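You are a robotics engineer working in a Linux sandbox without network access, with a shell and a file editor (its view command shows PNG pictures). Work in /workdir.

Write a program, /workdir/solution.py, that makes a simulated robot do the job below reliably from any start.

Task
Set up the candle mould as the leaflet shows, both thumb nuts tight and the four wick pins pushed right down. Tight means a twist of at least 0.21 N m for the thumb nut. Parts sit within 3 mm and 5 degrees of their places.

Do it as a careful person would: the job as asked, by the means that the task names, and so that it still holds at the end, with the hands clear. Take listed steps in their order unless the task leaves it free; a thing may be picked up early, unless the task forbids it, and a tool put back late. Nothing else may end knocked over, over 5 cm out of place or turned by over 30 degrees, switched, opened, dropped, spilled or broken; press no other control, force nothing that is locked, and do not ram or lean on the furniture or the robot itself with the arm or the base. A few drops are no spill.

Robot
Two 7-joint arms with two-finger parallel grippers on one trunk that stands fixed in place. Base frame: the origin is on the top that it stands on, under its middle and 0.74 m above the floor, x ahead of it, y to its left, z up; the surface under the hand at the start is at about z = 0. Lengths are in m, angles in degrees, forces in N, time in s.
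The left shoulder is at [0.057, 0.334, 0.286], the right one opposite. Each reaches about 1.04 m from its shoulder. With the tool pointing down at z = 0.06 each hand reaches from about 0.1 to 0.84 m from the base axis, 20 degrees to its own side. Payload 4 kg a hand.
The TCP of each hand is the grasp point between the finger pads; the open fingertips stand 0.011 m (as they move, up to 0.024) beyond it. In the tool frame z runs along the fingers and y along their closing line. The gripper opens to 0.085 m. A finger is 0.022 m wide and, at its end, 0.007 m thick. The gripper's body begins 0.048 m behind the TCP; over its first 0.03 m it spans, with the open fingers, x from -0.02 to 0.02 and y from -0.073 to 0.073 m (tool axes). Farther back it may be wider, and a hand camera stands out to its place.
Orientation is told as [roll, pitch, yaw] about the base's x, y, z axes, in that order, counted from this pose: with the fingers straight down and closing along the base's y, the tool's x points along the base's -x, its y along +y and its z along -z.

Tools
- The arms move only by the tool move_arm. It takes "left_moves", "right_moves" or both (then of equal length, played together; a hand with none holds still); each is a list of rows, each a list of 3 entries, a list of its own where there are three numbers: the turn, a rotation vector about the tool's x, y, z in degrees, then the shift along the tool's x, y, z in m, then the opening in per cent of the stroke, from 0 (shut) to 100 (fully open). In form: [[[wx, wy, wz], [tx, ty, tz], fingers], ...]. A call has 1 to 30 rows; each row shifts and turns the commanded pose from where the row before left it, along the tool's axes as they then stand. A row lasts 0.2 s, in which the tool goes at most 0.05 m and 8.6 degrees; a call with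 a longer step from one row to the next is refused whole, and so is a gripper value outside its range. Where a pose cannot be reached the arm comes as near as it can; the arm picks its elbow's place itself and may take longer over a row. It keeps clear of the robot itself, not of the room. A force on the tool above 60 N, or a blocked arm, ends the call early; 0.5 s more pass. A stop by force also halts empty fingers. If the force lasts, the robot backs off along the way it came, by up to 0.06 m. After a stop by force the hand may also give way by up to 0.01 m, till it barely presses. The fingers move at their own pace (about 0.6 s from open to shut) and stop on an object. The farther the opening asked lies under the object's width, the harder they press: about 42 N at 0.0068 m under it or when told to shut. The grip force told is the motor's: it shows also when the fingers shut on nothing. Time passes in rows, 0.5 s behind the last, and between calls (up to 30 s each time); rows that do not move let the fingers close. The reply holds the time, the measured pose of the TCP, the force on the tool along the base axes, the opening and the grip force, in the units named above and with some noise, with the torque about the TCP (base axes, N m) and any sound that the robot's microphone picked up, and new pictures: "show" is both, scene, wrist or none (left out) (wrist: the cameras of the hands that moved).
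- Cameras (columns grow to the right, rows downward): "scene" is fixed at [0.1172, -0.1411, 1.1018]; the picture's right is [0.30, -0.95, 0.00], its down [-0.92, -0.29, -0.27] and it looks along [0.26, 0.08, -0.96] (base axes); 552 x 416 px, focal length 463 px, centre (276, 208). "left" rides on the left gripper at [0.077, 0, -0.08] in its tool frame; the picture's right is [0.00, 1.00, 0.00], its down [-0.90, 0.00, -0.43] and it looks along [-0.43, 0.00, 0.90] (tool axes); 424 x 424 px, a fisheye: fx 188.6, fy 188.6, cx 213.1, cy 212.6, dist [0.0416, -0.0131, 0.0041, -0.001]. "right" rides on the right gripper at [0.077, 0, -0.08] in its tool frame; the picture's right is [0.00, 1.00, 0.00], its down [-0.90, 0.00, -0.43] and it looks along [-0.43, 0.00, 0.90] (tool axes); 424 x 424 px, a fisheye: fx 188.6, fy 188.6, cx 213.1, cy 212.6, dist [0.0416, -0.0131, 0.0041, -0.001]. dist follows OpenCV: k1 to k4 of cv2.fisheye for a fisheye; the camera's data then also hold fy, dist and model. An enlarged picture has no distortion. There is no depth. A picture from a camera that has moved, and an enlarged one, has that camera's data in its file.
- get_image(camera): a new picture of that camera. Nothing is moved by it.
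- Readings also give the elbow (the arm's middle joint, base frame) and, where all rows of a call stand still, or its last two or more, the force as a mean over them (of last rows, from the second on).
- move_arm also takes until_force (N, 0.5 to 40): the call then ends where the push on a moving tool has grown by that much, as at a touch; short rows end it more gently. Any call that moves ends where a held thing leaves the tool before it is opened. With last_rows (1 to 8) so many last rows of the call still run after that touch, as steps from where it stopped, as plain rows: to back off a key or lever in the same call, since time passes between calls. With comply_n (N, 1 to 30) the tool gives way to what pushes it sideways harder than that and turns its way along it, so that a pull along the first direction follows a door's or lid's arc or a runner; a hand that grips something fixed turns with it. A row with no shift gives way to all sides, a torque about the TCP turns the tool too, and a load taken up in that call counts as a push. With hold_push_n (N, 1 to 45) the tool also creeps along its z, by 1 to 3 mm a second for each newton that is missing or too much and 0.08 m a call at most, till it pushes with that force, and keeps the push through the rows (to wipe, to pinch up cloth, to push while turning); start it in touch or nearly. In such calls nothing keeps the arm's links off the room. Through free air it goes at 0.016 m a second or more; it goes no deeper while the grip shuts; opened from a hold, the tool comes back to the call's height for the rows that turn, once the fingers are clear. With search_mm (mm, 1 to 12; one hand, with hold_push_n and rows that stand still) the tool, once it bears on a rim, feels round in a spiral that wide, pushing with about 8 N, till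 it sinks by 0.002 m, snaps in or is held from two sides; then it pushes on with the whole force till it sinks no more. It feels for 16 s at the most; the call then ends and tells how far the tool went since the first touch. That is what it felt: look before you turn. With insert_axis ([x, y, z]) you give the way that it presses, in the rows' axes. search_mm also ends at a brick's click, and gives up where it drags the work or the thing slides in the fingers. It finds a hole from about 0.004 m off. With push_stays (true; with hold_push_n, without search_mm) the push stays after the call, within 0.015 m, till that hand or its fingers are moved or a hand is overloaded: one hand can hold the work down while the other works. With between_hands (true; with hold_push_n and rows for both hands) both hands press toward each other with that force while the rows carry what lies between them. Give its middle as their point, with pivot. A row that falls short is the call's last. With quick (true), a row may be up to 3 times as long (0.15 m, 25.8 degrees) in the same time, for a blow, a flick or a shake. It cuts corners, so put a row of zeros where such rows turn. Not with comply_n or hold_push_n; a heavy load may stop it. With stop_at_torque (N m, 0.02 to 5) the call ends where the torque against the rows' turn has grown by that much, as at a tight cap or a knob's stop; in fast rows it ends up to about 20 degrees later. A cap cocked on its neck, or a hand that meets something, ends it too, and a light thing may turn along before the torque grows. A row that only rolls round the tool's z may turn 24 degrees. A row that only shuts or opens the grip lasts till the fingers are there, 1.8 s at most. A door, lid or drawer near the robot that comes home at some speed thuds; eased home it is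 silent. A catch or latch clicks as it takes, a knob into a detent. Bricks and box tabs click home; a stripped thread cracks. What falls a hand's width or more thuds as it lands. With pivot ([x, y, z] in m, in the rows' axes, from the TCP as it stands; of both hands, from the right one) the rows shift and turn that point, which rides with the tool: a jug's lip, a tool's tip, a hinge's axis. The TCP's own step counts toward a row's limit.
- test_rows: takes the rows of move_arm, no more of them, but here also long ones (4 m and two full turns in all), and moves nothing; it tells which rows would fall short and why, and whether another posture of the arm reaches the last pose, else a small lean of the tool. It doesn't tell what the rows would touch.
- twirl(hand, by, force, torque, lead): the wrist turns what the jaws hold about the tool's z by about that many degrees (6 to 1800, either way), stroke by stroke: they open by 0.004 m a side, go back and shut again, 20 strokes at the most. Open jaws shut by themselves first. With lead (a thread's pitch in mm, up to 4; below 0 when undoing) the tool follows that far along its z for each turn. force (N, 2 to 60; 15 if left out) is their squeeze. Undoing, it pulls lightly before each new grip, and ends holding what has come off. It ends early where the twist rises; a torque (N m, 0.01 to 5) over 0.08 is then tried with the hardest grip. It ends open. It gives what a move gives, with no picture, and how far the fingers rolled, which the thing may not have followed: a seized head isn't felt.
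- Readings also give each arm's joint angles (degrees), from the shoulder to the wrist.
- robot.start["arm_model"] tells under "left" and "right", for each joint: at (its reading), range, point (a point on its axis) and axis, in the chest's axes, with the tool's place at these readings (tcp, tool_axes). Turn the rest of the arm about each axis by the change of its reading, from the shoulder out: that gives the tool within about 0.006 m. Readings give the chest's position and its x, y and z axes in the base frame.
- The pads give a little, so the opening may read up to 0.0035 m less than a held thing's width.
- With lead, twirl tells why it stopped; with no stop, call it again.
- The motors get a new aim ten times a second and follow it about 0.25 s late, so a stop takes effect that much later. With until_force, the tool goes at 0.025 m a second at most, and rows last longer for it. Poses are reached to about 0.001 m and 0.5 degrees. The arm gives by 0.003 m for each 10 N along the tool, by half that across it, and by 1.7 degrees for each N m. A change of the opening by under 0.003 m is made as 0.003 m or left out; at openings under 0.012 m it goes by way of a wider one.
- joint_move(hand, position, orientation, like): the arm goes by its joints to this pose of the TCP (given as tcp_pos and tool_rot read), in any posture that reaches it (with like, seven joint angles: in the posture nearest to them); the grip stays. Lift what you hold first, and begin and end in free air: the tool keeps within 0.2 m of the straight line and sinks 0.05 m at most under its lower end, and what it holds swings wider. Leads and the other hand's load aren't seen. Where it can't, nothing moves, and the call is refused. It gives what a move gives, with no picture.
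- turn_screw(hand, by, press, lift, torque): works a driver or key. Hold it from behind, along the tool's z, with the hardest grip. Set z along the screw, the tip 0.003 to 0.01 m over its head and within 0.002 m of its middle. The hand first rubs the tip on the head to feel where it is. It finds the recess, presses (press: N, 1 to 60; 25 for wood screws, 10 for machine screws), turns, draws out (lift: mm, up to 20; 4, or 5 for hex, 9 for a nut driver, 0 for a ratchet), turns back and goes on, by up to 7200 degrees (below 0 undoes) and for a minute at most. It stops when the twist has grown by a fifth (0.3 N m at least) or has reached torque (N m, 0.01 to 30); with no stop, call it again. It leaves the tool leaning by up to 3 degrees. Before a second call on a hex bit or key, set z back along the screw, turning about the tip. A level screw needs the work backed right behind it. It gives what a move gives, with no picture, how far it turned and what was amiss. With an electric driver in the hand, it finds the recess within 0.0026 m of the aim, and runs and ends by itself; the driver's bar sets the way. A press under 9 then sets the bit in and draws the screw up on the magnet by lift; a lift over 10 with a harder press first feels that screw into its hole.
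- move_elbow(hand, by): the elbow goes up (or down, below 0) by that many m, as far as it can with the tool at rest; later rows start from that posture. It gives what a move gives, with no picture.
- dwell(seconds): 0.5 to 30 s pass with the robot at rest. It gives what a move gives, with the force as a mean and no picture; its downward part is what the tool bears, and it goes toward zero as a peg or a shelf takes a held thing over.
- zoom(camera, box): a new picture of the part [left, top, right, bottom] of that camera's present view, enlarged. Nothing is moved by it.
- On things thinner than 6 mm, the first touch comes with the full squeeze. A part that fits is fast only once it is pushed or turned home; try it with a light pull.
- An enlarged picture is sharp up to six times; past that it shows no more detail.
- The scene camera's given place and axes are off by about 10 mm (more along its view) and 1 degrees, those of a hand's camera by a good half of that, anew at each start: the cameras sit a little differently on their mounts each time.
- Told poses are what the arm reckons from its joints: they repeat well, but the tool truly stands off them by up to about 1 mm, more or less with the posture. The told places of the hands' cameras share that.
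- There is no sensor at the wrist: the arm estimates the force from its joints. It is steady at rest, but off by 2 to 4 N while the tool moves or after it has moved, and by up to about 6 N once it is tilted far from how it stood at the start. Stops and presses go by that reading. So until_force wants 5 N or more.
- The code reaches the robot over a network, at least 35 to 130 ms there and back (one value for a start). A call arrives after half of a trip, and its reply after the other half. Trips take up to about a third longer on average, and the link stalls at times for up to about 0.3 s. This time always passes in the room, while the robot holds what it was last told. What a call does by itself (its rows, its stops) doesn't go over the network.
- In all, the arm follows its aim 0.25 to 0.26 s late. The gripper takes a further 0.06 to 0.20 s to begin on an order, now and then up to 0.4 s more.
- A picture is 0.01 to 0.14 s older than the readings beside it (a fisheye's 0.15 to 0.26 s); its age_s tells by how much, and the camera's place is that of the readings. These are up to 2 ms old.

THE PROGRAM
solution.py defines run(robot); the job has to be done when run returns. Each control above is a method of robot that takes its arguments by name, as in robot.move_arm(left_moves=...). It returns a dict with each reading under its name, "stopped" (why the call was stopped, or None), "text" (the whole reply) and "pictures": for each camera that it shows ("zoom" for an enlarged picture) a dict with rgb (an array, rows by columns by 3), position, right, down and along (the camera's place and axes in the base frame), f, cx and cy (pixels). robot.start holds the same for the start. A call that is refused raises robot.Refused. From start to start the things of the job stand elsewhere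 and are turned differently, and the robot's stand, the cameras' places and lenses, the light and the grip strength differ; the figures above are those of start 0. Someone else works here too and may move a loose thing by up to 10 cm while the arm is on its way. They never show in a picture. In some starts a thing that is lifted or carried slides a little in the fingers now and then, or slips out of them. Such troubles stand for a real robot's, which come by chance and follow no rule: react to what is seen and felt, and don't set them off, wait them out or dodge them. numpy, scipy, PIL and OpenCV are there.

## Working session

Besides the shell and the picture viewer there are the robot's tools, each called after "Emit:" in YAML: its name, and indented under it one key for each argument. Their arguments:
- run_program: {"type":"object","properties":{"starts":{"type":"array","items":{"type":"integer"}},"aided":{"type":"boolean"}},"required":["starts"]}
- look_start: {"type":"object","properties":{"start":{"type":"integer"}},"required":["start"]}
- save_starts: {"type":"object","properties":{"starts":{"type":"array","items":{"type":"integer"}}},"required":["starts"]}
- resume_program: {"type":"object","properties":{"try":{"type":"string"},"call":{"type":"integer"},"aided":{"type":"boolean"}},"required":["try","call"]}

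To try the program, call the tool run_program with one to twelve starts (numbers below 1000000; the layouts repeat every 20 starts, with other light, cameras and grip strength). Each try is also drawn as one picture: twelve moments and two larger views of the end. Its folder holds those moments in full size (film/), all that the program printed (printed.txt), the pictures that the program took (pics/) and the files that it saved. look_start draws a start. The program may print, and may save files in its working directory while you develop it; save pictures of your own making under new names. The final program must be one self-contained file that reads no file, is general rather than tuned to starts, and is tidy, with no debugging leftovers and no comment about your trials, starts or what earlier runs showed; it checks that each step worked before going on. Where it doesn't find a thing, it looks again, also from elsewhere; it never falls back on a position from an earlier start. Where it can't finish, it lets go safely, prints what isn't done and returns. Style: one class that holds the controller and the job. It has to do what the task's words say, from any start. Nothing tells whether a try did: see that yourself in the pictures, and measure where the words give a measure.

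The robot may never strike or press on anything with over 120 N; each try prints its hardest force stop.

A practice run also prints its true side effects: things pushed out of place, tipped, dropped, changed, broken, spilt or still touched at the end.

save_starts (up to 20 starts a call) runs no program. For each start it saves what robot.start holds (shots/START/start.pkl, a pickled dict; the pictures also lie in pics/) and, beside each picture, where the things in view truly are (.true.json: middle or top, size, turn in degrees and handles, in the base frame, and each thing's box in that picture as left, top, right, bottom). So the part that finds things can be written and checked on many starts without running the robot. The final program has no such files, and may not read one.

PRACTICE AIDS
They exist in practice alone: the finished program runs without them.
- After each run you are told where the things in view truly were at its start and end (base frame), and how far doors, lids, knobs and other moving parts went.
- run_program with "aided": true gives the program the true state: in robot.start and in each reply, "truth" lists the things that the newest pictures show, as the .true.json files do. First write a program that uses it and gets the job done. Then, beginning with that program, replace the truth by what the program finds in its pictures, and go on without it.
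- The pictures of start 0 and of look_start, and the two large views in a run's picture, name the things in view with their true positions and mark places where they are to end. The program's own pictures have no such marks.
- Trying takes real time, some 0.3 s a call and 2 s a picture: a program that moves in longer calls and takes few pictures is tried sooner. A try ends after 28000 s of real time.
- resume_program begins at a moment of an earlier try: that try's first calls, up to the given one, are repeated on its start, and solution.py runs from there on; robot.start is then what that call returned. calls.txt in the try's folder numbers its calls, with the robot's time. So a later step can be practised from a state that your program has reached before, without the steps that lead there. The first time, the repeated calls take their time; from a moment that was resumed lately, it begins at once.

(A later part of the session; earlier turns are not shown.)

```bash
cd /workdir && cat src/c_control.py
```

```text
# ----------------------------------------------------------------- the job

# Clearances in mm with their costs: from measured things, and from the generous outlines of the rest.
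MARGINS = ((14, 0.0), (9, 1.0), (6, 2.5), (4, 5.0), (2, 12.0))
CLUTTER_MARGINS = ((12, 0.0), (6, 1.0), (2, 2.5), (-2, 5.0), (-6, 9.0), (-10, 15.0), (-16, 25.0))
WRIST = 0.31
MAST = (-0.05, 0.0)
SAFE_HEIGHT = 0.2
FINGER_ROOM = 6
NUT_TORQUE = 0.4
THREAD_PITCH = 1.25
PIN_PUSH = 45
TRIES = 6
STILL = np.zeros((2, 3))

# The parts in the leaflet's order, all in mm: their places along the mould, the height of their feet
# there, how far above that they first meet the mould, by how much they may miss it there and still
# slide in, and the aim's likely errors (along, across and in degrees).
SEATS = {
    'plug': Bag(places=CELLS, height=12, entry=8, play=2.5, scatter=(1.5, 1.5, 0)),
    'tube': Bag(places=CELLS, height=26, entry=12, play=3, scatter=(1.8, 1.5, 0)),
    'plate': Bag(places=(0,), height=111, entry=55.5, play=1.5, scatter=(0.9, 0.9, 0.2)),
    'spacer': Bag(places=RODS, height=124, entry=42.5, play=1.8, scatter=(1.2, 1.2, 0)),
    'bar': Bag(places=(0,), height=144, entry=22.5, play=1.5, scatter=(0.9, 0.9, 0.2)),
    'nut': Bag(places=RODS, height=154, entry=12.5, play=1.5, scatter=(1.2, 1.2, 0)),
    'pin': Bag(places=CELLS, height=19, entry=135, play=3.2, scatter=(3, 1.2, 0)),
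}
STEPS = [(kind, place) for kind, seat in SEATS.items() for place in seat.places]
# How far round a part the stand that it comes on may reach, and how high it is at most (m).
STANDS = {'pin': (0.05, 0.07), 'plate': (0.16, 0.02), 'bar': (0.12, 0.02)}


def seat_pose(kind, place):
    return shift(place * MM, 0, SEATS[kind].height * MM)


def mouths(kind):
    """The points of a part that have to find their way on to or into the mould."""
    return np.outer(RODS if kind in LONG else (0,), (MM, 0, 0))


def both_ways(angles):
    return sorted({sign * angle for angle in angles for sign in (-1, 1)}, key=abs)


def either_end(thing):
    """The moves that leave a thing as it lies but for which end counts as its foot."""
    return [np.eye(4)] + [upside_down(thing.kind)] * (thing.kind in REVERSIBLE and lean(thing.pose) > 20)


def grip(width, tips, tilts=(0,), rolls=(0,), aside=0, seats=True, flipped=False):
    """A way to hold a part: its width there, the fingertips' height over its foot (or, if flipped, under
    its top), the hand's possible tilts along and across the pads, how far toward the pads' lower corner
    the part's axis lies, and whether the part can be seated when held so."""
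    return Bag(width=width, tips=tips, tilts=tilts, rolls=rolls, aside=aside, seats=seats, flipped=flipped)


def grasp_pose(kind, hold, tilt):
    """The tool's pose in the frame of the part that it holds."""
    start = upside_down(kind) if hold.flipped else np.eye(4)
    height = hold.tips + (11 - hold.aside) * abs(np.sin(tilt * DEG))
    return (start @ shift(z=height * MM) @ spin(0, tilt) @ DOWN
            @ shift(np.sign(tilt) * hold.aside * MM, 0, -fingertip(hold.width) * MM))


GRIPS = {
    'plug': [grip(33, 15), grip(40, 3, seats=False), grip(40, 3, (15, 30, 45, 60), aside=6, seats=False),
             grip(40, 9, (30, 45, 60), aside=6, seats=False, flipped=True)],
    'tube': [grip(40, 62, (0, 15, 30)), grip(40, 55, (45, 60, 75), aside=6)],
    'plate': [grip(54, 2.5, (0, 10, 20, 30), (0, 6))],
    'spacer': [grip(20, 4, (0, 15)), grip(20, 3, (30, 45, 60), aside=3)],
    'bar': [grip(20, 1, (0, 10, 20), (0, 7, 14, 21))],
    'nut': [grip(30, 5), grip(30, 2, (15, 30, 45, 60), aside=6, seats=False),
            grip(30, 2, (30, 45, 60), aside=6, seats=False, flipped=True)],
    'pin': [grip(14, 138, (0, 15)), grip(14, 135, (60, 75), aside=3)],
}


class Trouble(Exception):
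    """A step didn't work, but may on another try."""


class MouldSetter:
    """Drives the two arms and does the job."""

    def __init__(self, robot):
        self.robot = robot
        self.now = dict(robot.start)
        self.arms = [self.describe_arm('left', 1), self.describe_arm('right', -1)]
        self.bench = np.eye(4)
        self.leaflet = self.wall = self.base = None
        self.clutter = np.zeros(MAP_SIZE, np.float32)
        self.fixtures = None
        self.loose, self.built, self.placed = [], [], None
        self.ruled_out, self.looked_at, self.failed = [], [], []
        self.lost_at = np.eye(4)

    # ---------------------------------------------------------- readings

    def call(self, control, **arguments):
        try:
            reply = getattr(self.robot, control)(**arguments)
        except self.robot.Refused as refusal:
            raise Trouble(f'{control} was refused: {refusal}') from None
        self.now.update(reply)
        return reply

    def tool(self, arm):
        roll, pitch, yaw = self.now[arm.name + '_tool_rot']
        return shift(*self.now[arm.name + '_tcp_pos']) @ spin(yaw, pitch, roll) @ DOWN

    def width(self, arm):
        return self.now[arm.name + '_width'] / MM

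    def joints(self, arm):
        return np.radians(self.now[arm.name + '_joint angles'])

    # -------------------------------------------------------- kinematics

    def describe_arm(self, name, side):
        model, lens = self.now['arm_model'][name], self.now['pictures'][name]
        arm = Bag(name=name, side=side, parked=False, held=None, plan=None, opening=85.0,
                  lens=Bag(f=lens['f'], centre=np.array([lens['cx'], lens['cy']]) - 0.5, dist=lens['dist']),
                  at=np.radians(model['at']), limits=np.radians(model['range']),
                  points=np.array(model['point']) + self.now['chest position'],
                  axes=unit(np.array(model['axis'])))
        arm.cross = np.cross(np.eye(3), arm.axes[:, None])
        arm.tool = self.tool(arm)
        arm.mount = inv(arm.tool) @ camera_pose(lens)
        return arm

    @staticmethod
    def forward(arm, joints):
        """The tool's pose, and a point on each joint's axis with that axis."""
        angles = (joints - arm.at)[:, None, None]
        turns = np.eye(3) + np.sin(angles) * arm.cross + (1 - np.cos(angles)) * arm.cross @ arm.cross
        rotation, place = np.eye(3), np.zeros(3)
        points, axes = np.zeros((7, 3)), np.zeros((7, 3))
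        for k in range(7):
            points[k], axes[k] = rotation @ arm.points[k] + place, rotation @ arm.axes[k]
            rotation = rotation @ turns[k]
            place = points[k] - rotation @ arm.points[k]
        return frame(rotation, place) @ arm.tool, points, axes

    def posture(self, arm, pose):
        """Elbow-up joint angles for the pose, or None where it isn't well within reach."""
        def angle(start, end, axis):
            return np.arctan2(np.cross(start, end) @ axis, start @ end)

        upper, fore = 0.421, 0.314
        wrist = apply(pose, (0, 0, -WRIST))
        aim = wrist - arm.points[1]
        if not 0.255 < norm(aim) < 0.722:
            return None
        for _ in range(3):
            reach = min(norm(aim), upper + fore - MM)
            rise = np.arccos((upper ** 2 + reach ** 2 - fore ** 2) / (2 * upper * reach))
            bend = np.arccos((reach ** 2 - upper ** 2 - fore ** 2) / (2 * upper * fore))
            joints = np.array([np.arctan2(aim[1], aim[0]) * arm.axes[0, 2],
                               np.arccos(unit(aim)[2]) - rise, 0, bend, 0, 0, 0])
            straight, points, axes = self.forward(arm, joints)
            aim = aim + wrist - apply(straight, (0, 0, -WRIST))
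        hinge = unit(np.cross(straight[:3, 2], pose[:3, 2]))
        joints[4:6] = angle(axes[5], hinge, axes[4]), angle(straight[:3, 2], pose[:3, 2], hinge)
        bent, _, axes = self.forward(arm, joints)
        joints[6] = angle(bent[:3, 0], pose[:3, 0], axes[6])
        spare = np.array([10, 5, 0, 2, 60, 3, 8]) * DEG
        forearm = np.linspace(points[3], wrist, 8)
        if ((joints < arm.limits[:, 0] + spare) | (joints > arm.limits[:, 1] - spare)).any() \
                or norm(forearm[:, :2] - MAST, axis=1).min() < 0.1:
            return None
        return joints

    # ---------------------------------------------------------- the room

    def assembly(self):
        """The shapes of the mould as far as it is built, in the base's frame."""
        return group('base') + [(SHAPES[kind], seat_pose(kind, place)) for kind, place in self.built]

    def scene(self, without=None):
        """Every known part that rests somewhere, with its pose."""
        parts = bodies([thing for thing in self.loose if thing is not without])
        if self.base is not None:
            parts += [(form, self.base @ place) for form, place in self.assembly()]
        return parts

    def stand(self):
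        """Outlines of the robot's own mast and of the feet of its arms."""
        def post(x, y, radius, top):
            return np.vstack([circle(x, z, radius)[::4, :3] for z in (0, top)]) * MM + (0, y * MM, 0)

        feet = [post(*arm.points[0, :2] / MM, 50, 350) for arm in self.arms]
        block = corners(shape((174, 50, 111)), shift(-0.013))
        return feet + [block, post(0, 0, 50, 35), post(-5, 0, 20, 900), post(-65, 0, 45, 900)]

    def height_map(self, without=None):
        """Heights of all measured things but a loose one, or but the rod that a part is to go on."""
        heights = np.zeros(MAP_SIZE, np.float32)
        parts = [(form, pose) for form, pose in self.scene(without)
                 if not (without and form is SHAPES['rod'] and apart(pose, without.pose) < MM)]
        for points in self.stand() + [body_points(form, pose) for form, pose in parts]:
            raise_map(heights, points, points[:, 2].max())
        if self.leaflet is not None:
            back, side, _ = np.moveaxis(apply(inv(self.leaflet), MAP_POINTS) / MM, 2, 0)
            heights = np.maximum(heights, (abs(side) < 214) * np.clip((back + 3) * 1.85, 0, 272) * MM)
        if self.wall is not None:
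            heights[apply(inv(self.wall), MAP_POINTS)[..., 0] > -0.015] = 2.0
        return heights.astype(np.float32)

    @staticmethod
    def hover(pose, hang=0.0):
        """The pose lifted till the fingers, or a load that hangs so far below, pass over the parts."""
        return at_height(pose, max(pose[2, 3] + 0.03, SAFE_HEIGHT + max(hang, 0.025)))

    def way_is_free(self, arm, start, end, heights):
        """Tells whether a joint move passes over the heights and keeps near enough to its straight line."""
        points = hand_points(self.width(arm))[::3]
        if arm.held:
            points = np.vstack([points, body_points(SHAPES[arm.held.kind], arm.held.in_hand)])
        poses = np.array([self.forward(arm, joints)[0] for joints in np.linspace(start, end, 41)])
        path = poses[:, :3, 3]
        bulge = cKDTree(np.linspace(path[0], path[-1], 41)).query(path)[0].max()
        return bulge < 0.18 and path[:, 2].min() > path[[0, -1], 2].min() - 0.045 \
            and all(is_clear(heights, apply(pose, points)) for pose in poses[1:-1])

    def route(self, arm, goal):
        """The fewest poses, with their joint angles, by way of which the arm gets freely to the goal."""
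        start, end = self.joints(arm), self.posture(arm, goal)
        if end is None:
            raise Trouble(f'a pose is out of reach of the {arm.name} arm')
        middle = self.forward(arm, (start + end) / 2)[0]
        inward = unit(np.append(arm.points[1, :2] - middle[:2, 3], 0))
        poses = [shift(*(inward * pull + (0, 0, rise))) @ middle for rise, pull in
                 ((0.06, 0), (0.12, 0), (0.06, 0.08), (0.12, 0.08), (0.12, 0.16), (0.18, 0.24))]
        poses += [shift(z=rise) @ pose for rise in (0.06, 0.12) for pose in (self.tool(arm), goal)]
        heights = self.height_map()
        for margin, clutter_margin in ((14, 14), (4, 4), (4, -14)):
            grown = np.maximum(widen(heights, margin), widen(self.clutter, clutter_margin))
            stops = [(goal, end)] + [(pose, self.posture(arm, pose)) for pose in poses]
            routes = [[(None, start)]]
            for route in routes:
                for k, (pose, joints) in enumerate(stops):
                    if joints is not None and self.way_is_free(arm, route[-1][1], joints, grown):
                        if k == 0:
                            return route[1:] + [(goal, end)]
                        routes.append(route + [(pose, joints)])
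                        stops[k] = (pose, None)
        raise Trouble(f'there is no free way for the {arm.name} arm')

    # ------------------------------------------------------------ motion

    def check_grip(self, arm):
        thing = arm.held
        if thing and (self.width(arm) < thing.width - 6 or 'left the tool' in (self.now['stopped'] or '')):
            arm.held, self.lost_at, self.looked_at = None, self.tool(arm), []
            raise Trouble(f'the {thing.kind} has slipped out')

    def send(self, arm, rows, **options):
        """Plays rows of turn and shift; returns why they were stopped, or None."""
        rows = [[np.degrees(turning).tolist(), list(map(float, way)), arm.opening / 0.85]
                for turning, way in rows]
        for first in range(0, len(rows), 30):
            reply = self.call('move_arm', **{arm.name + '_moves': rows[first:first + 30]}, **options)
            self.check_grip(arm)
            if reply['stopped']:
                return reply['stopped']
        return None

    def move(self, arm, goal, step=0.04, rest=2, **options):
        """Goes straight to the goal, reckoned from the measured pose, and lets the arm settle."""
        change = inv(self.tool(arm)) @ goal
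        turning = twist(change)
        count = int(max(norm(change[:3, 3]) / step, norm(turning) / 0.13)) + 1
        rows = [(turning / count, turn(-turning * k / count) @ change[:3, 3] / count) for k in range(count)]
        return self.send(arm, rows + [STILL] * rest, **options)

    def feel(self, arm, goal, force=9, step=0.005):
        """Goes slowly toward the goal and stops at a touch; returns how far it stays short (mm)."""
        self.move(arm, goal, step, until_force=force)
        return norm(self.tool(arm)[:3, 3] - goal[:3, 3]) / MM

    def fingers(self, arm, opening):
        arm.opening = float(np.clip(opening, 0, 85))
        self.send(arm, [STILL])

    def swing(self, arm, goal):
        """Goes by the joints to a pose in free air."""
        for pose, joints in self.route(arm, goal):
            orientation = Rotation.from_matrix((pose @ DOWN)[:3, :3]).as_euler('xyz', degrees=True)
            reply = self.call('joint_move', hand=arm.name, position=pose[:3, 3].tolist(),
                              orientation=orientation.tolist(), like=np.degrees(joints).tolist())
            arm.parked = False
            self.check_grip(arm)
            if reply['stopped']:
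                raise Trouble(f'the {arm.name} arm was stopped on its way: {reply["stopped"]}')
        self.call('dwell', seconds=0.5)

    def park(self, arm):
        """Turns the arm aside, along the wall and high above the table."""
        if not arm.parked:
            aside = frame(self.bench[:3, :3]) @ shift(y=0.26 * arm.side) @ spin(180)
            self.swing(arm, at_height(shift(*arm.points[1]) @ aside @ DOWN, 0.42))
            arm.parked = True

    def travel(self, arm, goal):
        self.park(self.arms[arm is self.arms[0]])
        self.swing(arm, goal)

    def go_over(self, place):
        """Brings an empty hand, as upright as it can be, over this place; returns its arm."""
        heights, options = widen(np.maximum(self.height_map(), self.clutter), 12), []
        for arm, yaw, tilt in product(self.arms, range(0, 360, 30), (0, -20, -40)):
            pose = self.hover(shift(*place[:2]) @ spin(yaw, tilt) @ DOWN)
            low, high = self.posture(arm, shift(z=-0.04) @ pose), self.posture(arm, pose)
            if low is not None and high is not None and is_clear(heights, apply(pose, hand_points(85))):
                options.append((abs(high - self.joints(arm)).max() + abs(high[6]) + arm.parked - tilt, arm, pose))
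        if not options:
            raise Trouble('no hand can get over a place')
        _, arm, pose = min(options, key=lambda option: option[0])
        self.travel(arm, pose)
        return arm

    def rise(self, arm):
        """Lifts the hand straight up to where it can travel."""
        here = self.tool(arm)
        hang = here[2, 3] - underside(arm.held.kind, here @ arm.held.in_hand) if arm.held else 0
        if here[2, 3] < SAFE_HEIGHT + max(hang, 0.025) - 0.005:
            self.move(arm, shift(z=0.02) @ here, step=0.01, rest=0)
            self.move(arm, self.hover(here, hang), step=0.03, rest=0)

    # ----------------------------------------------------------- looking

    def view(self, arm, box=None):
        """The hand camera's whole picture, or an enlarged one of the box."""
        if box is None:
            picture = self.robot.get_image(camera=arm.name)['pictures'][arm.name]
        else:
            picture = self.robot.zoom(camera=arm.name, box=box)['pictures']['zoom']
        view = make_view(picture, self.tool(arm) @ arm.mount)
        view.tool, view.boxes = self.tool(arm), finger_boxes(self.width(arm))
        view.dist = arm.lens.dist if box is None else None
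        return view

    def zoom(self, arm, points, pad):
        """An enlarged picture of the points and of pad (m) round them."""
        points = np.atleast_2d(points)
        eye = Bag(pose=self.tool(arm) @ arm.mount, **vars(arm.lens))
        pixels = project(eye, points)
        border = pad * eye.f / norm(points - eye.pose[:3, 3], axis=1).min()
        limit = 0.9 * eye.centre.min()
        low = np.clip(pixels.min(0) - border, eye.centre - limit, eye.centre + limit)
        high = np.clip(pixels.max(0) + border, eye.centre - limit, eye.centre + limit)
        half = np.clip((high - low).max() / 2, 30, 150)
        middle = np.clip((low + high) / 2, eye.centre - limit + half, eye.centre + limit - half)
        return self.view(arm, np.rint([*(middle - half), *(middle + half)]).astype(int).tolist())

    def calibrate(self, arm):
        """Finds how the camera really sits on the hand from its views of the finger pads; tells if it did."""
        shots = []
        for opening in (85, 51):
            self.fingers(arm, opening)
            self.call('dwell', seconds=0.5)
            pads = finger_pads(self.width(arm))
            points = body_points(pads, np.eye(4))
            for side in (-1, 1):
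                view = self.zoom(arm, apply(self.tool(arm), points[points[:, 1] * side > 0]), 0.011)
                view.boxes = None
                shots.append((view, pads))
        self.fingers(arm, 85)

        def sights(offset):
            return [sight(view, [(pads, view.tool @ offset)], view.tool @ offset) for view, pads in shots]

        rough = search(sights(np.eye(4)), np.array([16, 16, 28, 0, 0, 0]) * UNITS, np.array([1, 1, 2, 1, 1, 1]) * UNITS)
        fits = []
        for seam in (0, -1.55, 1.55):
            offset = rough @ shift(y=seam * MM)
            for _ in range(2):
                found = fit(sights(offset), np.array([8, 8, 12, 0.7, 0.7, 0.7]) * UNITS, offset)
                offset = offset @ found.change
            fits.append((found.match, offset))
        match, offset = max(fits, key=lambda pair: pair[0])
        if match > 0.6:
            arm.mount = inv(offset) @ arm.mount
        return match > 0.8
```

```bash
cd /workdir && sed -n 1,330p src/d_job.py
```

```text
    def locate(self, arm, thing, span):
        """Measures a loose thing within span (mm) of where it was; tells whether it is there."""
        form, long = SHAPES[thing.kind], thing.kind in LONG
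        points, pivot = body_points(form, thing.pose), thing.pose if long else hub(thing)
        racked = thing.kind == 'pin' and lean(thing.pose) < 20
        reach = 0.2 if long else 0.025 if racked else 0.055
        views = [self.zoom(arm, points[norm(points - pivot[:3, 3], axis=1) < reach], span * MM)]
        if long:
            views += [self.zoom(arm, apply(thing.pose, np.array([(0, 0, 0.01), (x, 0, 0.01)])), 0.03)
                      for x in (-0.12, 0.12)]
        tilt, yaw = 2 if racked else 0.1, 0.01 + 4 * np.sin(lean(thing.pose) * DEG)
        sigmas = (5, 5, 2, 3, 1, 3) if long else (5, 5, 0.3, tilt, tilt, yaw)
        spans = (span, span, 0, 0, 0, span / 5 if long else yaw)
        found = measure(views, [(form, inv(pivot) @ thing.pose)], pivot, sigmas, spans, self.scene(thing))
        if found.match < 0.5 or found.count < 15:
            return False
        thing.pose = (shift(*found.pose[:3, 3]) if racked else found.pose) @ inv(pivot) @ thing.pose
        return True

    def locate_base(self, arm, spots):
        """Measures the mould, with closer looks at the spots (its own mm)."""
        screens = bodies(self.loose)
        if arm.held:
            screens.append((SHAPES[arm.held.kind], self.tool(arm) @ arm.held.in_hand))
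        views = [self.zoom(arm, corners(SHAPES['base'], self.base), 0.005)]
        views += [self.zoom(arm, apply(self.base, np.array(spot) * MM), 0.035) for spot in spots]
        level = shift(*self.base[:2, 3]) @ spin(heading(self.base))
        found = measure(views, self.assembly(), level, (5, 5, 0.3, 0.002, 0.002, 2), (7, 7, 0, 0, 0, 1.5), screens)
        if found.match < 0.33 or found.count < 60:
            raise Trouble('the mould is not where it was')
        self.base = found.pose

    def look_in_hand(self, arm):
        """Measures how the held part sits between the fingers, searching ever wider if it has slid."""
        thing, tool = arm.held, self.tool(arm)
        form, pose = SHAPES[thing.kind], tool @ thing.in_hand
        points = body_points(form, pose)
        if thing.kind in LONG:
            points = points[apply(inv(tool), points)[:, 0] > -0.06]
        views = [self.zoom(arm, points, 0.008)]
        pivot = tool @ shift(z=(fingertip(thing.width) - 8) * MM)
        best = Bag(pose=pivot, match=0.35)
        for spans in (None, (3, 0, 4, 0, 3, 0), (8, 0, 14, 0, 14, 0)):
            found = measure(views, [(form, inv(pivot) @ pose)], pivot, (3, 0.3, 3, 0.5, 3, 0.4), spans, self.scene())
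            if found.match > best.match + 0.1 and found.count > 25:
                best = found
            if best.match > 0.75:
                break
        thing.in_hand = inv(tool) @ best.pose @ inv(pivot) @ pose

    def inspect(self, arm, kind, seat):
        """The pose of a part that has been let go at its seat, though perhaps not yet right down."""
        form, proud = SHAPES[kind], 6 * (kind in ('nut', 'pin'))
        pose = shift(z=proud * MM) @ self.base @ seat
        points = body_points(form, pose)
        views = [self.zoom(arm, points[points[:, 2] > points[:, 2].max() - 0.03], 0.008 + proud * MM)]
        found = measure(views, [(form, np.eye(4))], pose, (1.5, 1.5, 1 + proud, 0.3, 0.3, 0.2),
                        (2, 2, 1.4 * proud, 0, 0, 0), self.scene())
        return found.pose if found.match > 0.45 else None

    # ------------------------------------------------------------ survey

    def chart(self, arm):
        tiles = [self.view(arm, [left, top, left + 140, top + 140]) for top in (25, 135) for left in (20, 142, 264)]
        limbs = []
        for other in self.arms:
            pose, points, _ = self.forward(other, self.joints(other))
            chain = [points[1] * (1, 1, 0), points[1], points[3], apply(pose, (0, 0, -WRIST))]
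            chain += [pose[:3, 3]] * (other is not arm)
            limbs += [point for ends in zip(chain, chain[1:]) for point in np.linspace(*ends, 12)]
        return make_chart(self.view(arm), tiles, limbs)

    def go_and_chart(self, arm, ahead, left):
        """A chart from high above this place of the bench, or from as near as the arm can get."""
        wanted = at_height(self.bench @ shift(ahead, left), 0.42)
        way = self.home(arm)[:3, 3] - wanted[:3, 3]
        for part, yaw in product(np.arange(0, 1, 0.1), (45, 90, 0, 135, -45)):
            pose = shift(*(way * part)) @ wanted @ spin(yaw * arm.side) @ DOWN
            if self.posture(arm, pose) is not None:
                self.fingers(arm, 85)
                self.travel(arm, pose)
                return self.chart(arm)
        raise Trouble(f'the {arm.name} arm cannot look there')

    @staticmethod
    def home(arm):
        return shift(0.25, 0.19 * arm.side, 0.42) @ spin(0, -10) @ DOWN

    def first_look(self):
        """Raises both hands, calibrates their cameras and finds how the bench lies before the robot."""
        for arm in self.arms:
            self.move(arm, self.home(arm), rest=0)
        for arm in self.arms:
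            for yaw in (0, 40, 80):
                self.swing(arm, self.home(arm) @ spin(-yaw * arm.side))
                if self.calibrate(arm):
                    break
        charts = [self.chart(arm) for arm in self.arms]
        for kind, behind in (('bar', 0.0), ('base', 0.1)):
            for thing in find_things(charts, kind, 1, [], []):
                self.bench = shift(*thing.pose[:2, 3]) @ spin(heading(thing.pose) % 180 - 90) @ shift(behind)
                self.wall = self.bench @ shift(x=0.17)
                return charts
        self.bench = shift(x=0.3)
        return charts

    def missing(self, kind):
        """How many parts of this kind are neither on the mould nor known to lie loose."""
        kinds = [other for other, _ in self.built] + [self.placed] + [thing.kind for thing in self.loose]
        return len(SEATS[kind].places) - kinds.count(kind)

    def survey(self, charts=()):
        """Looks from one place after another till the mould and all parts still to be fitted are found."""
        left, right = self.arms
        charts, busy, before = list(charts), self.busy_arm(), self.loose
        stations = [] if charts else [(left, -0.22, 0.15), (right, -0.22, -0.15)]
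        stations += [(right, -0.06, -0.42), (left, -0.06, 0.4), (left, -0.3, 0.42), (left, -0.1, 0.08),
                     (left, 0.04, 0.26), (left, -0.34, 0.0), (right, -0.3, -0.36), (right, 0.02, -0.22),
                     (right, -0.3, -0.05)]
        for arm, ahead, aside in (station for station in stations if station[0] is not busy):
            try:
                charts.append(self.go_and_chart(arm, ahead, aside))
            except Trouble:
                continue
            if len(charts) >= (2 if busy else 4) and self.find_base(charts):
                if busy or self.take_stock(charts, before):
                    break
        else:
            self.ruled_out = []
        if self.base is None:
            raise Trouble('the base is not to be seen')
        if self.fixtures is None:
            self.fixtures = widen(self.clutter, 6) > 0

    def find_base(self, charts):
        bases = find_things(charts, 'base', 1, [], [])
        if self.built:
            bases = [confirm(charts, Bag(kind='base', pose=pose, contrast=1), self.assembly(), ())
                     for pose in [self.base] + [base.pose @ spin(yaw) for base in bases for yaw in (0, 180)]]
            bases = [base for base in bases if base.match > 0.45]
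        if bases:
            pose = max(bases, key=lambda base: base.match).pose
            self.base = pose @ spin(180 * (self.base is not None and pose[:3, 0] @ self.base[:3, 0] < 0))
        return bool(bases)

    def take_stock(self, charts, before):
        """Finds the loose parts and the obstacles in the charts; tells whether all parts are there.

        After the first survey, a turned part in a new place may have fallen there and gets a close look.
        """
        self.loose, suspects = [thing for thing in self.loose if thing.examined], []
        for kind in filter(self.missing, list(LOOKS)[1:]):
            known = [Bag(kind='base', pose=self.base)] + self.loose
            for thing in find_things(charts, kind, self.missing(kind), known, self.ruled_out, before):
                sure = self.fixtures is None or thing.familiar or kind in LONG
                (self.loose if sure else suspects).append(thing)
        pins = [thing for thing in self.loose if thing.kind == 'pin']
        pins = [pin for pin in pins if in_rack(pin, pins)]
        if self.leaflet is None and len(pins) > 2:
            self.leaflet, self.wall = find_furniture(charts, pins)
            self.bench[:3, :3] = self.wall[:3, :3]
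        self.map_clutter(charts)
        for kind in filter(self.missing, SEATS):
            if self.fixtures is not None and kind not in LONG:
                self.hunt(charts, kind, suspects + before)
        return not any(map(self.missing, SEATS))

    def map_clutter(self, charts):
        """Maps what is neither table nor known; the stands that the parts come on are low."""
        outlines = [body_points(form, pose) for form, pose in self.scene()] + self.stand()
        if self.leaflet is not None:
            outlines.append(body_points(LEAFLET, self.leaflet))
        self.clutter = clutter_heights(charts, outlines)
        for thing in self.loose:
            if thing.kind in STANDS:
                radius, top = STANDS[thing.kind]
                np.minimum(self.clutter, top, out=self.clutter, where=around(thing.pose, radius))

    def hunt(self, charts, kind, suspects):
        """Looks closely at the likeliest places for a missing part, and notes it however it lies."""
        places = [hub(thing)[:3, 3] for thing in suspects if thing.kind == kind]
        for blobs in ((self.clutter > 0) & ~self.fixtures, self.clutter > 0):
            places += sorted(blob_places(charts, kind, blobs), key=lambda place: apart(shift(*place), self.lost_at))
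        looks = 0
        for place in places:
            done = self.looked_at + [(kind, hub(thing)) for thing in self.loose]
            if any(other == kind and apart(shift(*place), pose) < 0.015 for other, pose in done):
                continue
            self.looked_at.append((kind, shift(*place)))
            try:
                arm = self.go_over(place)
            except Trouble:
                continue
            self.fingers(arm, 85)
            thing, looks = identify([self.zoom(arm, place, 0.065)], kind, place, self.scene()), looks + 1
            if thing and all(apart(hub(thing), hub(other)) > 0.012 for other in self.loose):
                self.loose.append(thing)
                self.map_clutter(charts)
            if looks > 3 or not self.missing(kind):
                return

    # ---------------------------------------------------------- planning

    def ladders(self, thing):
        """Maps of the obstacles round a thing, ever less grown, each with the cost of needing it."""
        return [[(widen(heights, margin), cost) for margin, cost in margins]
                for heights, margins in ((self.height_map(thing), MARGINS), (self.clutter, CLUTTER_MARGINS))]

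    def reaches(self, kind, pose, grasp, hold, ladders, rolls):
        """The ways in which the arms can hold a part at this pose; each has a cost."""
        opened = np.vstack([hand_points(hold.width), hand_points(hold.width + 2 * FINGER_ROOM)])
        middle, ways = shift(z=SHAPES[kind].size[2] / 2 * MM), []
        for yaw, roll in product(range(0, 360, 180 if kind in LONG else 10), both_ways(rolls)):
            turned = spin(yaw) @ middle @ spin(0, 0, roll) @ inv(middle)
            tool = pose @ turned @ grasp
            if not all(is_clear(ladder[-1][0], apply(tool, opened[::9])) for ladder in ladders):
                continue
            above = self.hover(tool, tool[2, 3] - underside(kind, pose))
            postures = [(arm, self.posture(arm, tool), self.posture(arm, above)) for arm in self.arms]
            postures = [(arm, low, high) for arm, low, high in postures
                        if low is not None and high is not None and abs(high - low).max() < 1.5]
            points = apply(tool, opened if postures else opened[:1])
            squeeze = sum(next((cost for grown, cost in ladder if is_clear(grown, points)), np.inf)
                          for ladder in ladders)
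            for arm, low, high in postures if squeeze < np.inf else ():
                repeats = sum(arm is other and apart(tool, tried) < 0.03 and norm(twist(inv(tool) @ tried)) < 0.4
                              for other, tried in self.failed)
                ways.append(Bag(arm=arm, turned=turned, tool=tool, above=above, joints=high,
                                cost=squeeze + abs(roll) / 4 + 10 * repeats + 2 * (abs(low[6]) > 2.6)))
        return ways

    def can_pick(self, thing, limit=np.inf):
        """Tells whether some grip gets at the thing for less than this cost."""
        ladders, kind = self.ladders(thing), thing.kind
        return any(way.cost < limit for ends in either_end(thing) for hold in GRIPS[kind]
                   for tilt in both_ways(hold.tilts) for way in
                   self.reaches(kind, thing.pose @ ends, grasp_pose(kind, hold, tilt), hold, ladders, hold.rolls))

    def plan(self, things, goal, seating):
        """The best way to bring one of the things to the goal pose, or None."""
        kind, best = things[0].kind, None
        around_goal = self.ladders(Bag(pose=goal))
        choices = [(thing, ends, ladders) for thing in things for ladders in [self.ladders(thing)]
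                   for ends in either_end(thing)]
        holds = [(tilt, hold) for hold in GRIPS[kind] if hold.seats or not seating for tilt in both_ways(hold.tilts)]
        for tilt, hold in sorted(holds, key=lambda pair: abs(pair[0])):
            if best and best.cost < abs(tilt) / 5 + 2 * (tilt != best.tilt):
                continue
            grasp = grasp_pose(kind, hold, tilt)
            puts = self.reaches(kind, goal, grasp, hold, around_goal, (0,))
            for thing, ends, ladders in choices if puts else ():
                for pick in self.reaches(kind, thing.pose @ ends, grasp, hold, ladders, hold.rolls):
                    arm = pick.arm
                    approach = abs(pick.joints - self.joints(arm)).max() / 3 + 0.7 * arm.parked
                    for put in (put for put in puts if put.arm is arm):
                        cost = abs(tilt) / 5 + pick.cost + put.cost + approach + abs(put.joints - pick.joints).max() / 3
                        cost += abs(put.joints[6]) * (kind == 'nut')
                        if best is None or cost < best.cost:
                            best = Bag(cost=cost, arm=arm, thing=thing, hold=hold, tilt=tilt, grasp=grasp, pick=pick,
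                                       turned=ends @ pick.turned, put=put, spot=None if seating else goal)
        return best

    def open_spots(self, kind, rests, near, shun):
        """Well spread poses on open table for a part, the nearest to the poses near first."""
        heights = widen(np.maximum(self.height_map(), self.clutter), 26 if kind in LONG else 45)
        for pose, size in [(self.base, (380, 200, 1))] + [(hub(thing), (260, 260, 1)) for thing in shun]:
            raise_map(heights, corners(shape(size), pose), 1)
        spots = [at_height(self.bench @ shift(x, y), 0) @ rest
                 for rest, x, y in product(rests, np.arange(-0.32, 0.1, 0.04), np.arange(-0.5, 0.5, 0.04))]
        spots = [spot for spot in spots for outline in [body_points(SHAPES[kind], spot)[::5]]
                 if outline[:, 0].min() > 0.1 and is_clear(heights, outline * (1, 1, 0))]
        chosen = []
        for spot in sorted(spots, key=lambda spot: sum(apart(spot, pose) for pose in near)):
            if all(apart(spot, other) > 0.07 or norm(twist(inv(spot) @ other)) > 1 for other in chosen):
                chosen.append(spot)
        return chosen[:14]

    def plan_by_table(self, thing, seat, shun=()):
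        """A way to set the thing down where the next grip brings it on toward its seat, or None.

        A part that cannot be stood up in one go is laid on its side first.
        """
        kind, plans = thing.kind, []
        upright = [spin(yaw) for yaw in (90, 45, 135, 0)] if kind in LONG else [np.eye(4)]
        lying = [] if kind in LONG else [pose for pose in lying_poses(kind, 90) if lean(pose) < 100]
        for rests in [upright] * (kind != 'pin' and lean(thing.pose) < 135) + [lying]:
            for spot in self.open_spots(kind, rests, (seat, thing.pose), shun):
                seating = rests is upright or kind == 'pin'
                onward = self.plan([Bag(kind=kind, pose=spot)], seat if seating else shift(*spot[:2, 3]), seating)
                plan = onward and onward.pick.cost < 4 and self.plan([thing], spot, False)
                if plan:
                    plan.cost += onward.cost + 5
                    plans.append(plan)
                if len(plans) == 3:
                    break
            if plans:
                return min(plans, key=lambda plan: plan.cost)
        return None

    def plan_room(self, thing):
        """A way to move the loose neighbour that shuts the thing in, or None."""
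        def distance(other):
            return norm((body_points(SHAPES[other.kind], other.pose) - hub(thing)[:3, 3])[:, :2], axis=1).min()

        loose = self.loose
        for other in sorted((other for other in loose if other is not thing and other.kind != 'pin'), key=distance)[:3]:
            self.loose = [rest for rest in loose if rest is not other]
            helps, self.loose = self.can_pick(thing), loose
            plan = helps and self.plan_by_table(other, self.base @ seat_pose(other.kind, 0), [thing])
            if plan:
                return plan
        return None

    def choose(self, things, seat):
        """The best plan toward the seat: straight there, by way of the table, or by making room first."""
        plans = [self.plan(things, seat, True)]
        for thing in things:
            if not any(plan and plan.cost < 14 + 10 * (plan.spot is not None) for plan in plans):
                plans.append(self.plan_by_table(thing, seat) if self.can_pick(thing) else None)
        for thing in things:
            if not any(plans):
                plans.append(self.plan_room(thing))
        if not any(plans):
            raise Trouble(f'no {things[0].kind} can be reached')
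        return min(filter(None, plans), key=lambda plan: plan.cost)

    # ---------------------------------------------------------- handling

    def busy_arm(self):
```

```bash
cd /workdir && sed -n 331,623p src/d_job.py
```

```text
        return next((arm for arm in self.arms if arm.held), None)

    def close_in(self, plan):
        """Brings the open fingers round the planned thing, measuring it on the way, and grips it."""
        arm, thing, hold = plan.arm, plan.thing, plan.hold
        tips = apply(plan.pick.tool, hand_points(hold.width))[:, 2].min()
        over = max(body_points(SHAPES[thing.kind], thing.pose)[:, 2].max() - tips, 0) + 0.014
        for span, height in ((12, over), (5, 0)):
            if not self.locate(arm, thing, span):
                raise Trouble(f'the {thing.kind} is not where it was')
            goal = shift(z=height) @ thing.pose @ plan.turned @ plan.grasp
            if height:
                self.move(arm, at_height(goal, self.tool(arm)[2, 3]), rest=0)
            if self.feel(arm, goal, step=0.01 if height else 0.005) > 3:
                raise Trouble(f'the hand cannot get at the {thing.kind}')
        self.fingers(arm, 0)
        if abs(self.width(arm) - hold.width) > 4:
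            self.fingers(arm, hold.width + 2 * FINGER_ROOM)
            raise Trouble(f'the {thing.kind} is not gripped properly')

    def fetch(self, plan):
        """Picks the planned thing up."""
        arm, thing = plan.arm, plan.thing
        self.failed.append((arm, plan.pick.tool))
        self.fingers(arm, plan.hold.width + 2 * FINGER_ROOM)
        self.travel(arm, self.hover(plan.pick.tool))
        try:
            self.close_in(plan)
        except Trouble:
            thing.examined, self.looked_at = False, []
            self.ruled_out += [thing] * (thing.kind not in LONG)
            raise
        x, _, z = (inv(self.tool(arm)) @ thing.pose @ plan.turned)[:3, 3]
        thing.in_hand, thing.width = frame(plan.grasp[:3, :3].T, (x, 0, z)), self.width(arm)
        self.loose = [other for other in self.loose if other is not thing]
        self.failed.pop()
        arm.held, arm.plan = thing, plan
        self.rise(arm)

    def holding(self, arm, pose, height=0.0):
        """The tool's pose that holds the part height (mm) above this pose."""
        return shift(z=height * MM) @ pose @ inv(arm.held.in_hand)

    def offsets(self, arm, pose):
        """How far the held part's mouths are from where this pose would put them (mm)."""
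        points = mouths(arm.held.kind)
        return (apply(self.tool(arm) @ arm.held.in_hand, points) - apply(pose, points)) / MM

    def release(self, arm):
        thing, arm.held = arm.held, None
        self.fingers(arm, thing.width + 2 * FINGER_ROOM - 2)

    def set_down(self, arm, spot):
        """Puts the held part down in this pose and withdraws the hand."""
        thing, tool = arm.held, self.holding(arm, spot)
        self.travel(arm, self.hover(tool, tool[2, 3] - underside(thing.kind, spot)))
        self.look_in_hand(arm)
        self.feel(arm, self.holding(arm, spot, 8), step=0.01)
        self.feel(arm, self.holding(arm, spot, -4), 6, 0.003)
        thing.pose = shift(*self.offsets(arm, spot).mean(0)[:2] * MM) @ spot
        thing.examined = lean(spot) > 20
        self.release(arm)
        self.loose.append(thing)
        self.rise(arm)

    def take(self, kind, seat):
        """Gets a part of this kind into a grip that can seat it; returns the arm that holds it."""
        arm = self.busy_arm()
        if arm and arm.plan.spot is None:
            plan = arm.plan
            puts = self.reaches(kind, seat, plan.grasp, plan.hold, self.ladders(Bag(pose=seat)), (0,))
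            plan.put = min((put for put in puts if put.arm is arm), key=lambda put: put.cost, default=None)
            if plan.put is None:
                self.put_back(arm)
        for _ in range(6):
            if not self.busy_arm():
                things = [thing for thing in self.loose if thing.kind == kind]
                if not things:
                    raise Trouble(f'no {kind} is to be seen')
                self.fetch(self.choose(things, seat))
            arm = self.busy_arm()
            if arm.plan.spot is None:
                return arm
            self.set_down(arm, arm.plan.spot @ arm.plan.put.turned)
        raise Trouble(f'the {kind} cannot be gripped for its seat')

    def put_back(self, arm):
        self.set_down(arm, arm.held.pose @ arm.plan.turned)

    def look_ahead(self):
        """Moves parts to open places if the stack that is to grow on the base would shut them in."""
        for thing in [thing for thing in self.loose if thing.kind in ('plate', 'spacer', 'bar', 'nut')]:
            built, loose = self.built, self.loose
            self.built = STEPS[:STEPS.index((thing.kind, SEATS[thing.kind].places[0]))]
            self.loose = [other for other in loose if other.kind not in dict(self.built)]
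            shut_in, self.built, self.loose = not self.can_pick(thing, 9), built, loose
            plan = shut_in and self.plan_by_table(thing, self.base @ seat_pose(thing.kind, 0))
            if plan:
                self.fetch(plan)
                self.set_down(plan.arm, plan.spot @ plan.put.turned)

    # ----------------------------------------------------------- fitting

    def aim(self, arm, seat):
        """Brings the held part over its seat and measures both."""
        kind, entry, above = arm.held.kind, SEATS[arm.held.kind].entry, arm.plan.put.above
        if kind in LONG:
            poses = [shift(*(self.base[:3, 1] * side + (0, 0, 0.02))) @ above for side in (-0.1, 0.1)]
            poses = [pose for pose in poses if self.posture(arm, pose) is not None] or [above]
            self.travel(arm, min(poses, key=lambda pose: (inv(self.bench) @ pose)[0, 3]))
            self.look_in_hand(arm)
            self.locate_base(arm, [(x, 0, 150) for x in RODS])
            self.move(arm, self.holding(arm, self.base @ seat, entry + 30))
        else:
            spots = [seat[:3, 3] / MM + (0, 0, entry)]
            self.travel(arm, above)
            self.look_in_hand(arm)
            self.locate_base(arm, spots)
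            if self.offsets(arm, self.base @ seat)[0, 2] > entry + 60:
                self.feel(arm, self.holding(arm, self.base @ seat, entry + 30), step=0.01)
                self.locate_base(arm, spots)

    def line_up(self, arm, goal, height):
        """Holds the part just above its way in, as exactly as the arm can."""
        self.feel(arm, self.holding(arm, goal, height + 5))
        self.look_in_hand(arm)
        for _ in range(4):
            self.feel(arm, self.holding(arm, goal, height))
            if norm(self.offsets(arm, goal)[:, :2], axis=1).max() < 0.5:
                return

    def engage(self, arm, seat):
        """Starts the held part on its seat, shifting it after each miss; returns the pose that let it in."""
        kind, goal = arm.held.kind, self.base @ seat
        entry, play, probe = SEATS[kind].entry, SEATS[kind].play, 8 if kind in LONG else 6
        errors = np.random.default_rng().standard_t(5, (400, 3)) * SEATS[kind].scatter
        guesses = [goal @ shift(x * MM, y * MM) @ spin(yaw) for x, y, yaw in errors]
        places = np.array([apply(guess, mouths(kind))[:, :2] for guess in guesses])
        belief = np.ones(len(guesses))

        def chance(tried):
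            return (1 + np.tanh((play - norm(places - tried, axis=2) / MM) / 0.6)) / 2

        for _ in range(9):
            self.line_up(arm, goal, entry + 3)
            tried = chance(apply(self.tool(arm) @ arm.held.in_hand, mouths(kind))[:, :2])
            for force in (7,) if kind in LONG else (7, 11):
                if self.feel(arm, self.holding(arm, goal, entry - probe), force, 0.003) < 1.5:
                    break
            self.look_in_hand(arm)
            depths = entry - self.offsets(arm, goal)[:, 2]
            inside = depths > probe - 2.5
            if inside.all():
                return goal
            belief *= np.where(inside, tried, 1 - tried).prod(1) + 0.01
            goal = guesses[np.argmax([belief @ chance(place).prod(1) for place in places])]
            self.move(arm, shift(z=(depths.max() + 6) * MM) @ self.tool(arm), step=0.005, rest=0)
        raise Trouble(f'the {kind} does not go in')

    def lower(self, arm, goal, height):
        """Slides the engaged part down till it rests within height (mm) of the goal, working it if it sticks."""
        kind = arm.held.kind
        for attempt in range(4):
            if attempt > 1:
                path = [(0, 0, 0)] + [(np.cos(k) * attempt / 2, np.sin(k) * attempt / 2, -3) for k in range(8)] + [(0, 0, -3)]
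                self.send(arm, [((0, 0, 0), way * MM @ self.tool(arm)[:3, :3]) for way in np.diff(path, axis=0)])
            self.feel(arm, self.holding(arm, goal, -5), 12 if attempt else 7, 0.004)
            self.look_in_hand(arm)
            heights = self.offsets(arm, goal)[:, 2]
            if heights.max() < height:
                return
            if np.ptp(heights) > 5:
                self.feel(arm, self.holding(arm, goal, heights.max() + 2), 14)
        if self.feel(arm, self.holding(arm, goal, SEATS[kind].entry + 8), 14) > 5:
            self.release(arm)
        raise Trouble(f'the {kind} sticks above its seat')

    def twirl(self, arm, by):
        """Turns the nut between the fingers; tells whether it was tight from the start."""
        reply = self.call('twirl', hand=arm.name, by=by, force=20, torque=NUT_TORQUE, lead=np.sign(by) * THREAD_PITCH)
        arm.opening = self.width(arm)
        return 'torque asked' in reply['text'] and abs(reply['fingers rolled']) < 15

    def tighten(self, arm, seat):
        """Runs the nut that sits on its rod down till it is tight, backing it off if it binds on the way."""
        hold, tight = GRIPS['nut'][0], False
        self.fingers(arm, hold.width + 2 * FINGER_ROOM + 2)
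        for _ in range(10):
            pose = self.inspect(arm, 'nut', seat)
            if pose is None:
                break
            if tight and (inv(self.base @ seat) @ pose)[2, 3] < 2.5 * MM:
                return
            goal = shift(*pose[:3, 3]) @ spin(heading(self.tool(arm) @ DOWN)) @ grasp_pose('nut', hold, 0)
            if self.feel(arm, goal) > 3:
                break
            if tight:
                self.twirl(arm, -240)
            tight = self.twirl(arm, 1800)
        raise Trouble('the nut does not get tight')

    def press(self, arm, seat):
        """Presses a pin that stands in the mould right down with the shut fingertips."""
        grasp = grasp_pose('pin', grip(0, SHAPES['pin'].size[2]), 0)
        touch = shift(*(self.base @ seat)[:3, 3]) @ spin(heading(self.tool(arm) @ DOWN)) @ grasp
        self.move(arm, shift(z=0.025) @ touch, step=0.01, rest=0)
        self.fingers(arm, 0)
        self.feel(arm, shift(z=-0.008) @ touch, 15, 0.002)
        for _ in range(3):
            self.send(arm, [STILL] * 10, hold_push_n=PIN_PUSH)
            if abs(self.tool(arm)[2, 3] - touch[2, 3]) < 2 * MM:
                return
        raise Trouble('the pin does not go right down')

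    def put_on(self, kind, seat):
        """Fetches a part and lets go of it on its seat; returns the arm that did."""
        arm = self.take(kind, self.base @ seat)
        seat = seat @ arm.plan.put.turned
        self.aim(arm, seat)
        self.placed = kind
        goal = self.engage(arm, seat)
        self.lower(arm, self.base @ seat if kind == 'pin' else goal, {'nut': 8.5, 'pin': 12}.get(kind, 3))
        if kind == 'nut':
            arm.held = None
            self.twirl(arm, 360)
        else:
            self.release(arm)
        self.rise(arm)
        return arm

    def install(self, kind, place):
        """Fits one part of this kind at this place along the mould (mm), or finishes what a former try began."""
        seat, arm = seat_pose(kind, place), None
        if self.busy_arm() or not self.placed:
            self.placed = None
            arm = self.put_on(kind, seat)
        if arm is None or lean(self.tool(arm) @ DOWN) > 20 or self.inspect(arm, kind, seat) is None:
            arm = self.go_over((self.base @ seat)[:3, 3])
            self.fingers(arm, 85)
            self.locate_base(arm, [seat[:3, 3] / MM])
            if self.inspect(arm, kind, seat) is None:
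                self.placed = None
                raise Trouble(f'the {kind} is not on its seat')
        if kind == 'nut':
            self.tighten(arm, seat)
        elif kind == 'pin':
            self.press(arm, seat)
        self.rise(arm)
        self.built.append((kind, place))
        self.placed, self.looked_at = None, []

    # ----------------------------------------------------------- the job

    def persist(self, step, *arguments):
        """Does a step; after a mishap it withdraws, surveys the table anew and tries again."""
        for attempt in range(TRIES):
            try:
                if attempt:
                    for arm in self.arms:
                        self.rise(arm)
                    self.survey()
                return step(*arguments)
            except Trouble as trouble:
                last = trouble
        raise last

    def withdraw(self):
        """Puts back whatever a hand still holds and turns both arms aside."""
        for arm in self.arms:
            with suppress(Trouble):
                self.rise(arm)
                if arm.held:
                    self.put_back(arm)
        for arm in self.arms:
            with suppress(Trouble):
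                self.park(arm)

    def work(self):
        try:
            self.survey(self.first_look())
            for kind, place in STEPS:
                if (kind, place) == ('tube', CELLS[0]):
                    self.persist(lambda: self.busy_arm() or self.look_ahead())
                self.persist(self.install, kind, place)
        except Trouble as trouble:
            left = [kind for kind, _ in STEPS[len(self.built):]]
            print(f'Stopped: {trouble}. Not done:', ', '.join(f'{left.count(kind)} x {kind}' for kind in dict.fromkeys(left)))
        finally:
            self.withdraw()


def run(robot):
    MouldSetter(robot).work()
```

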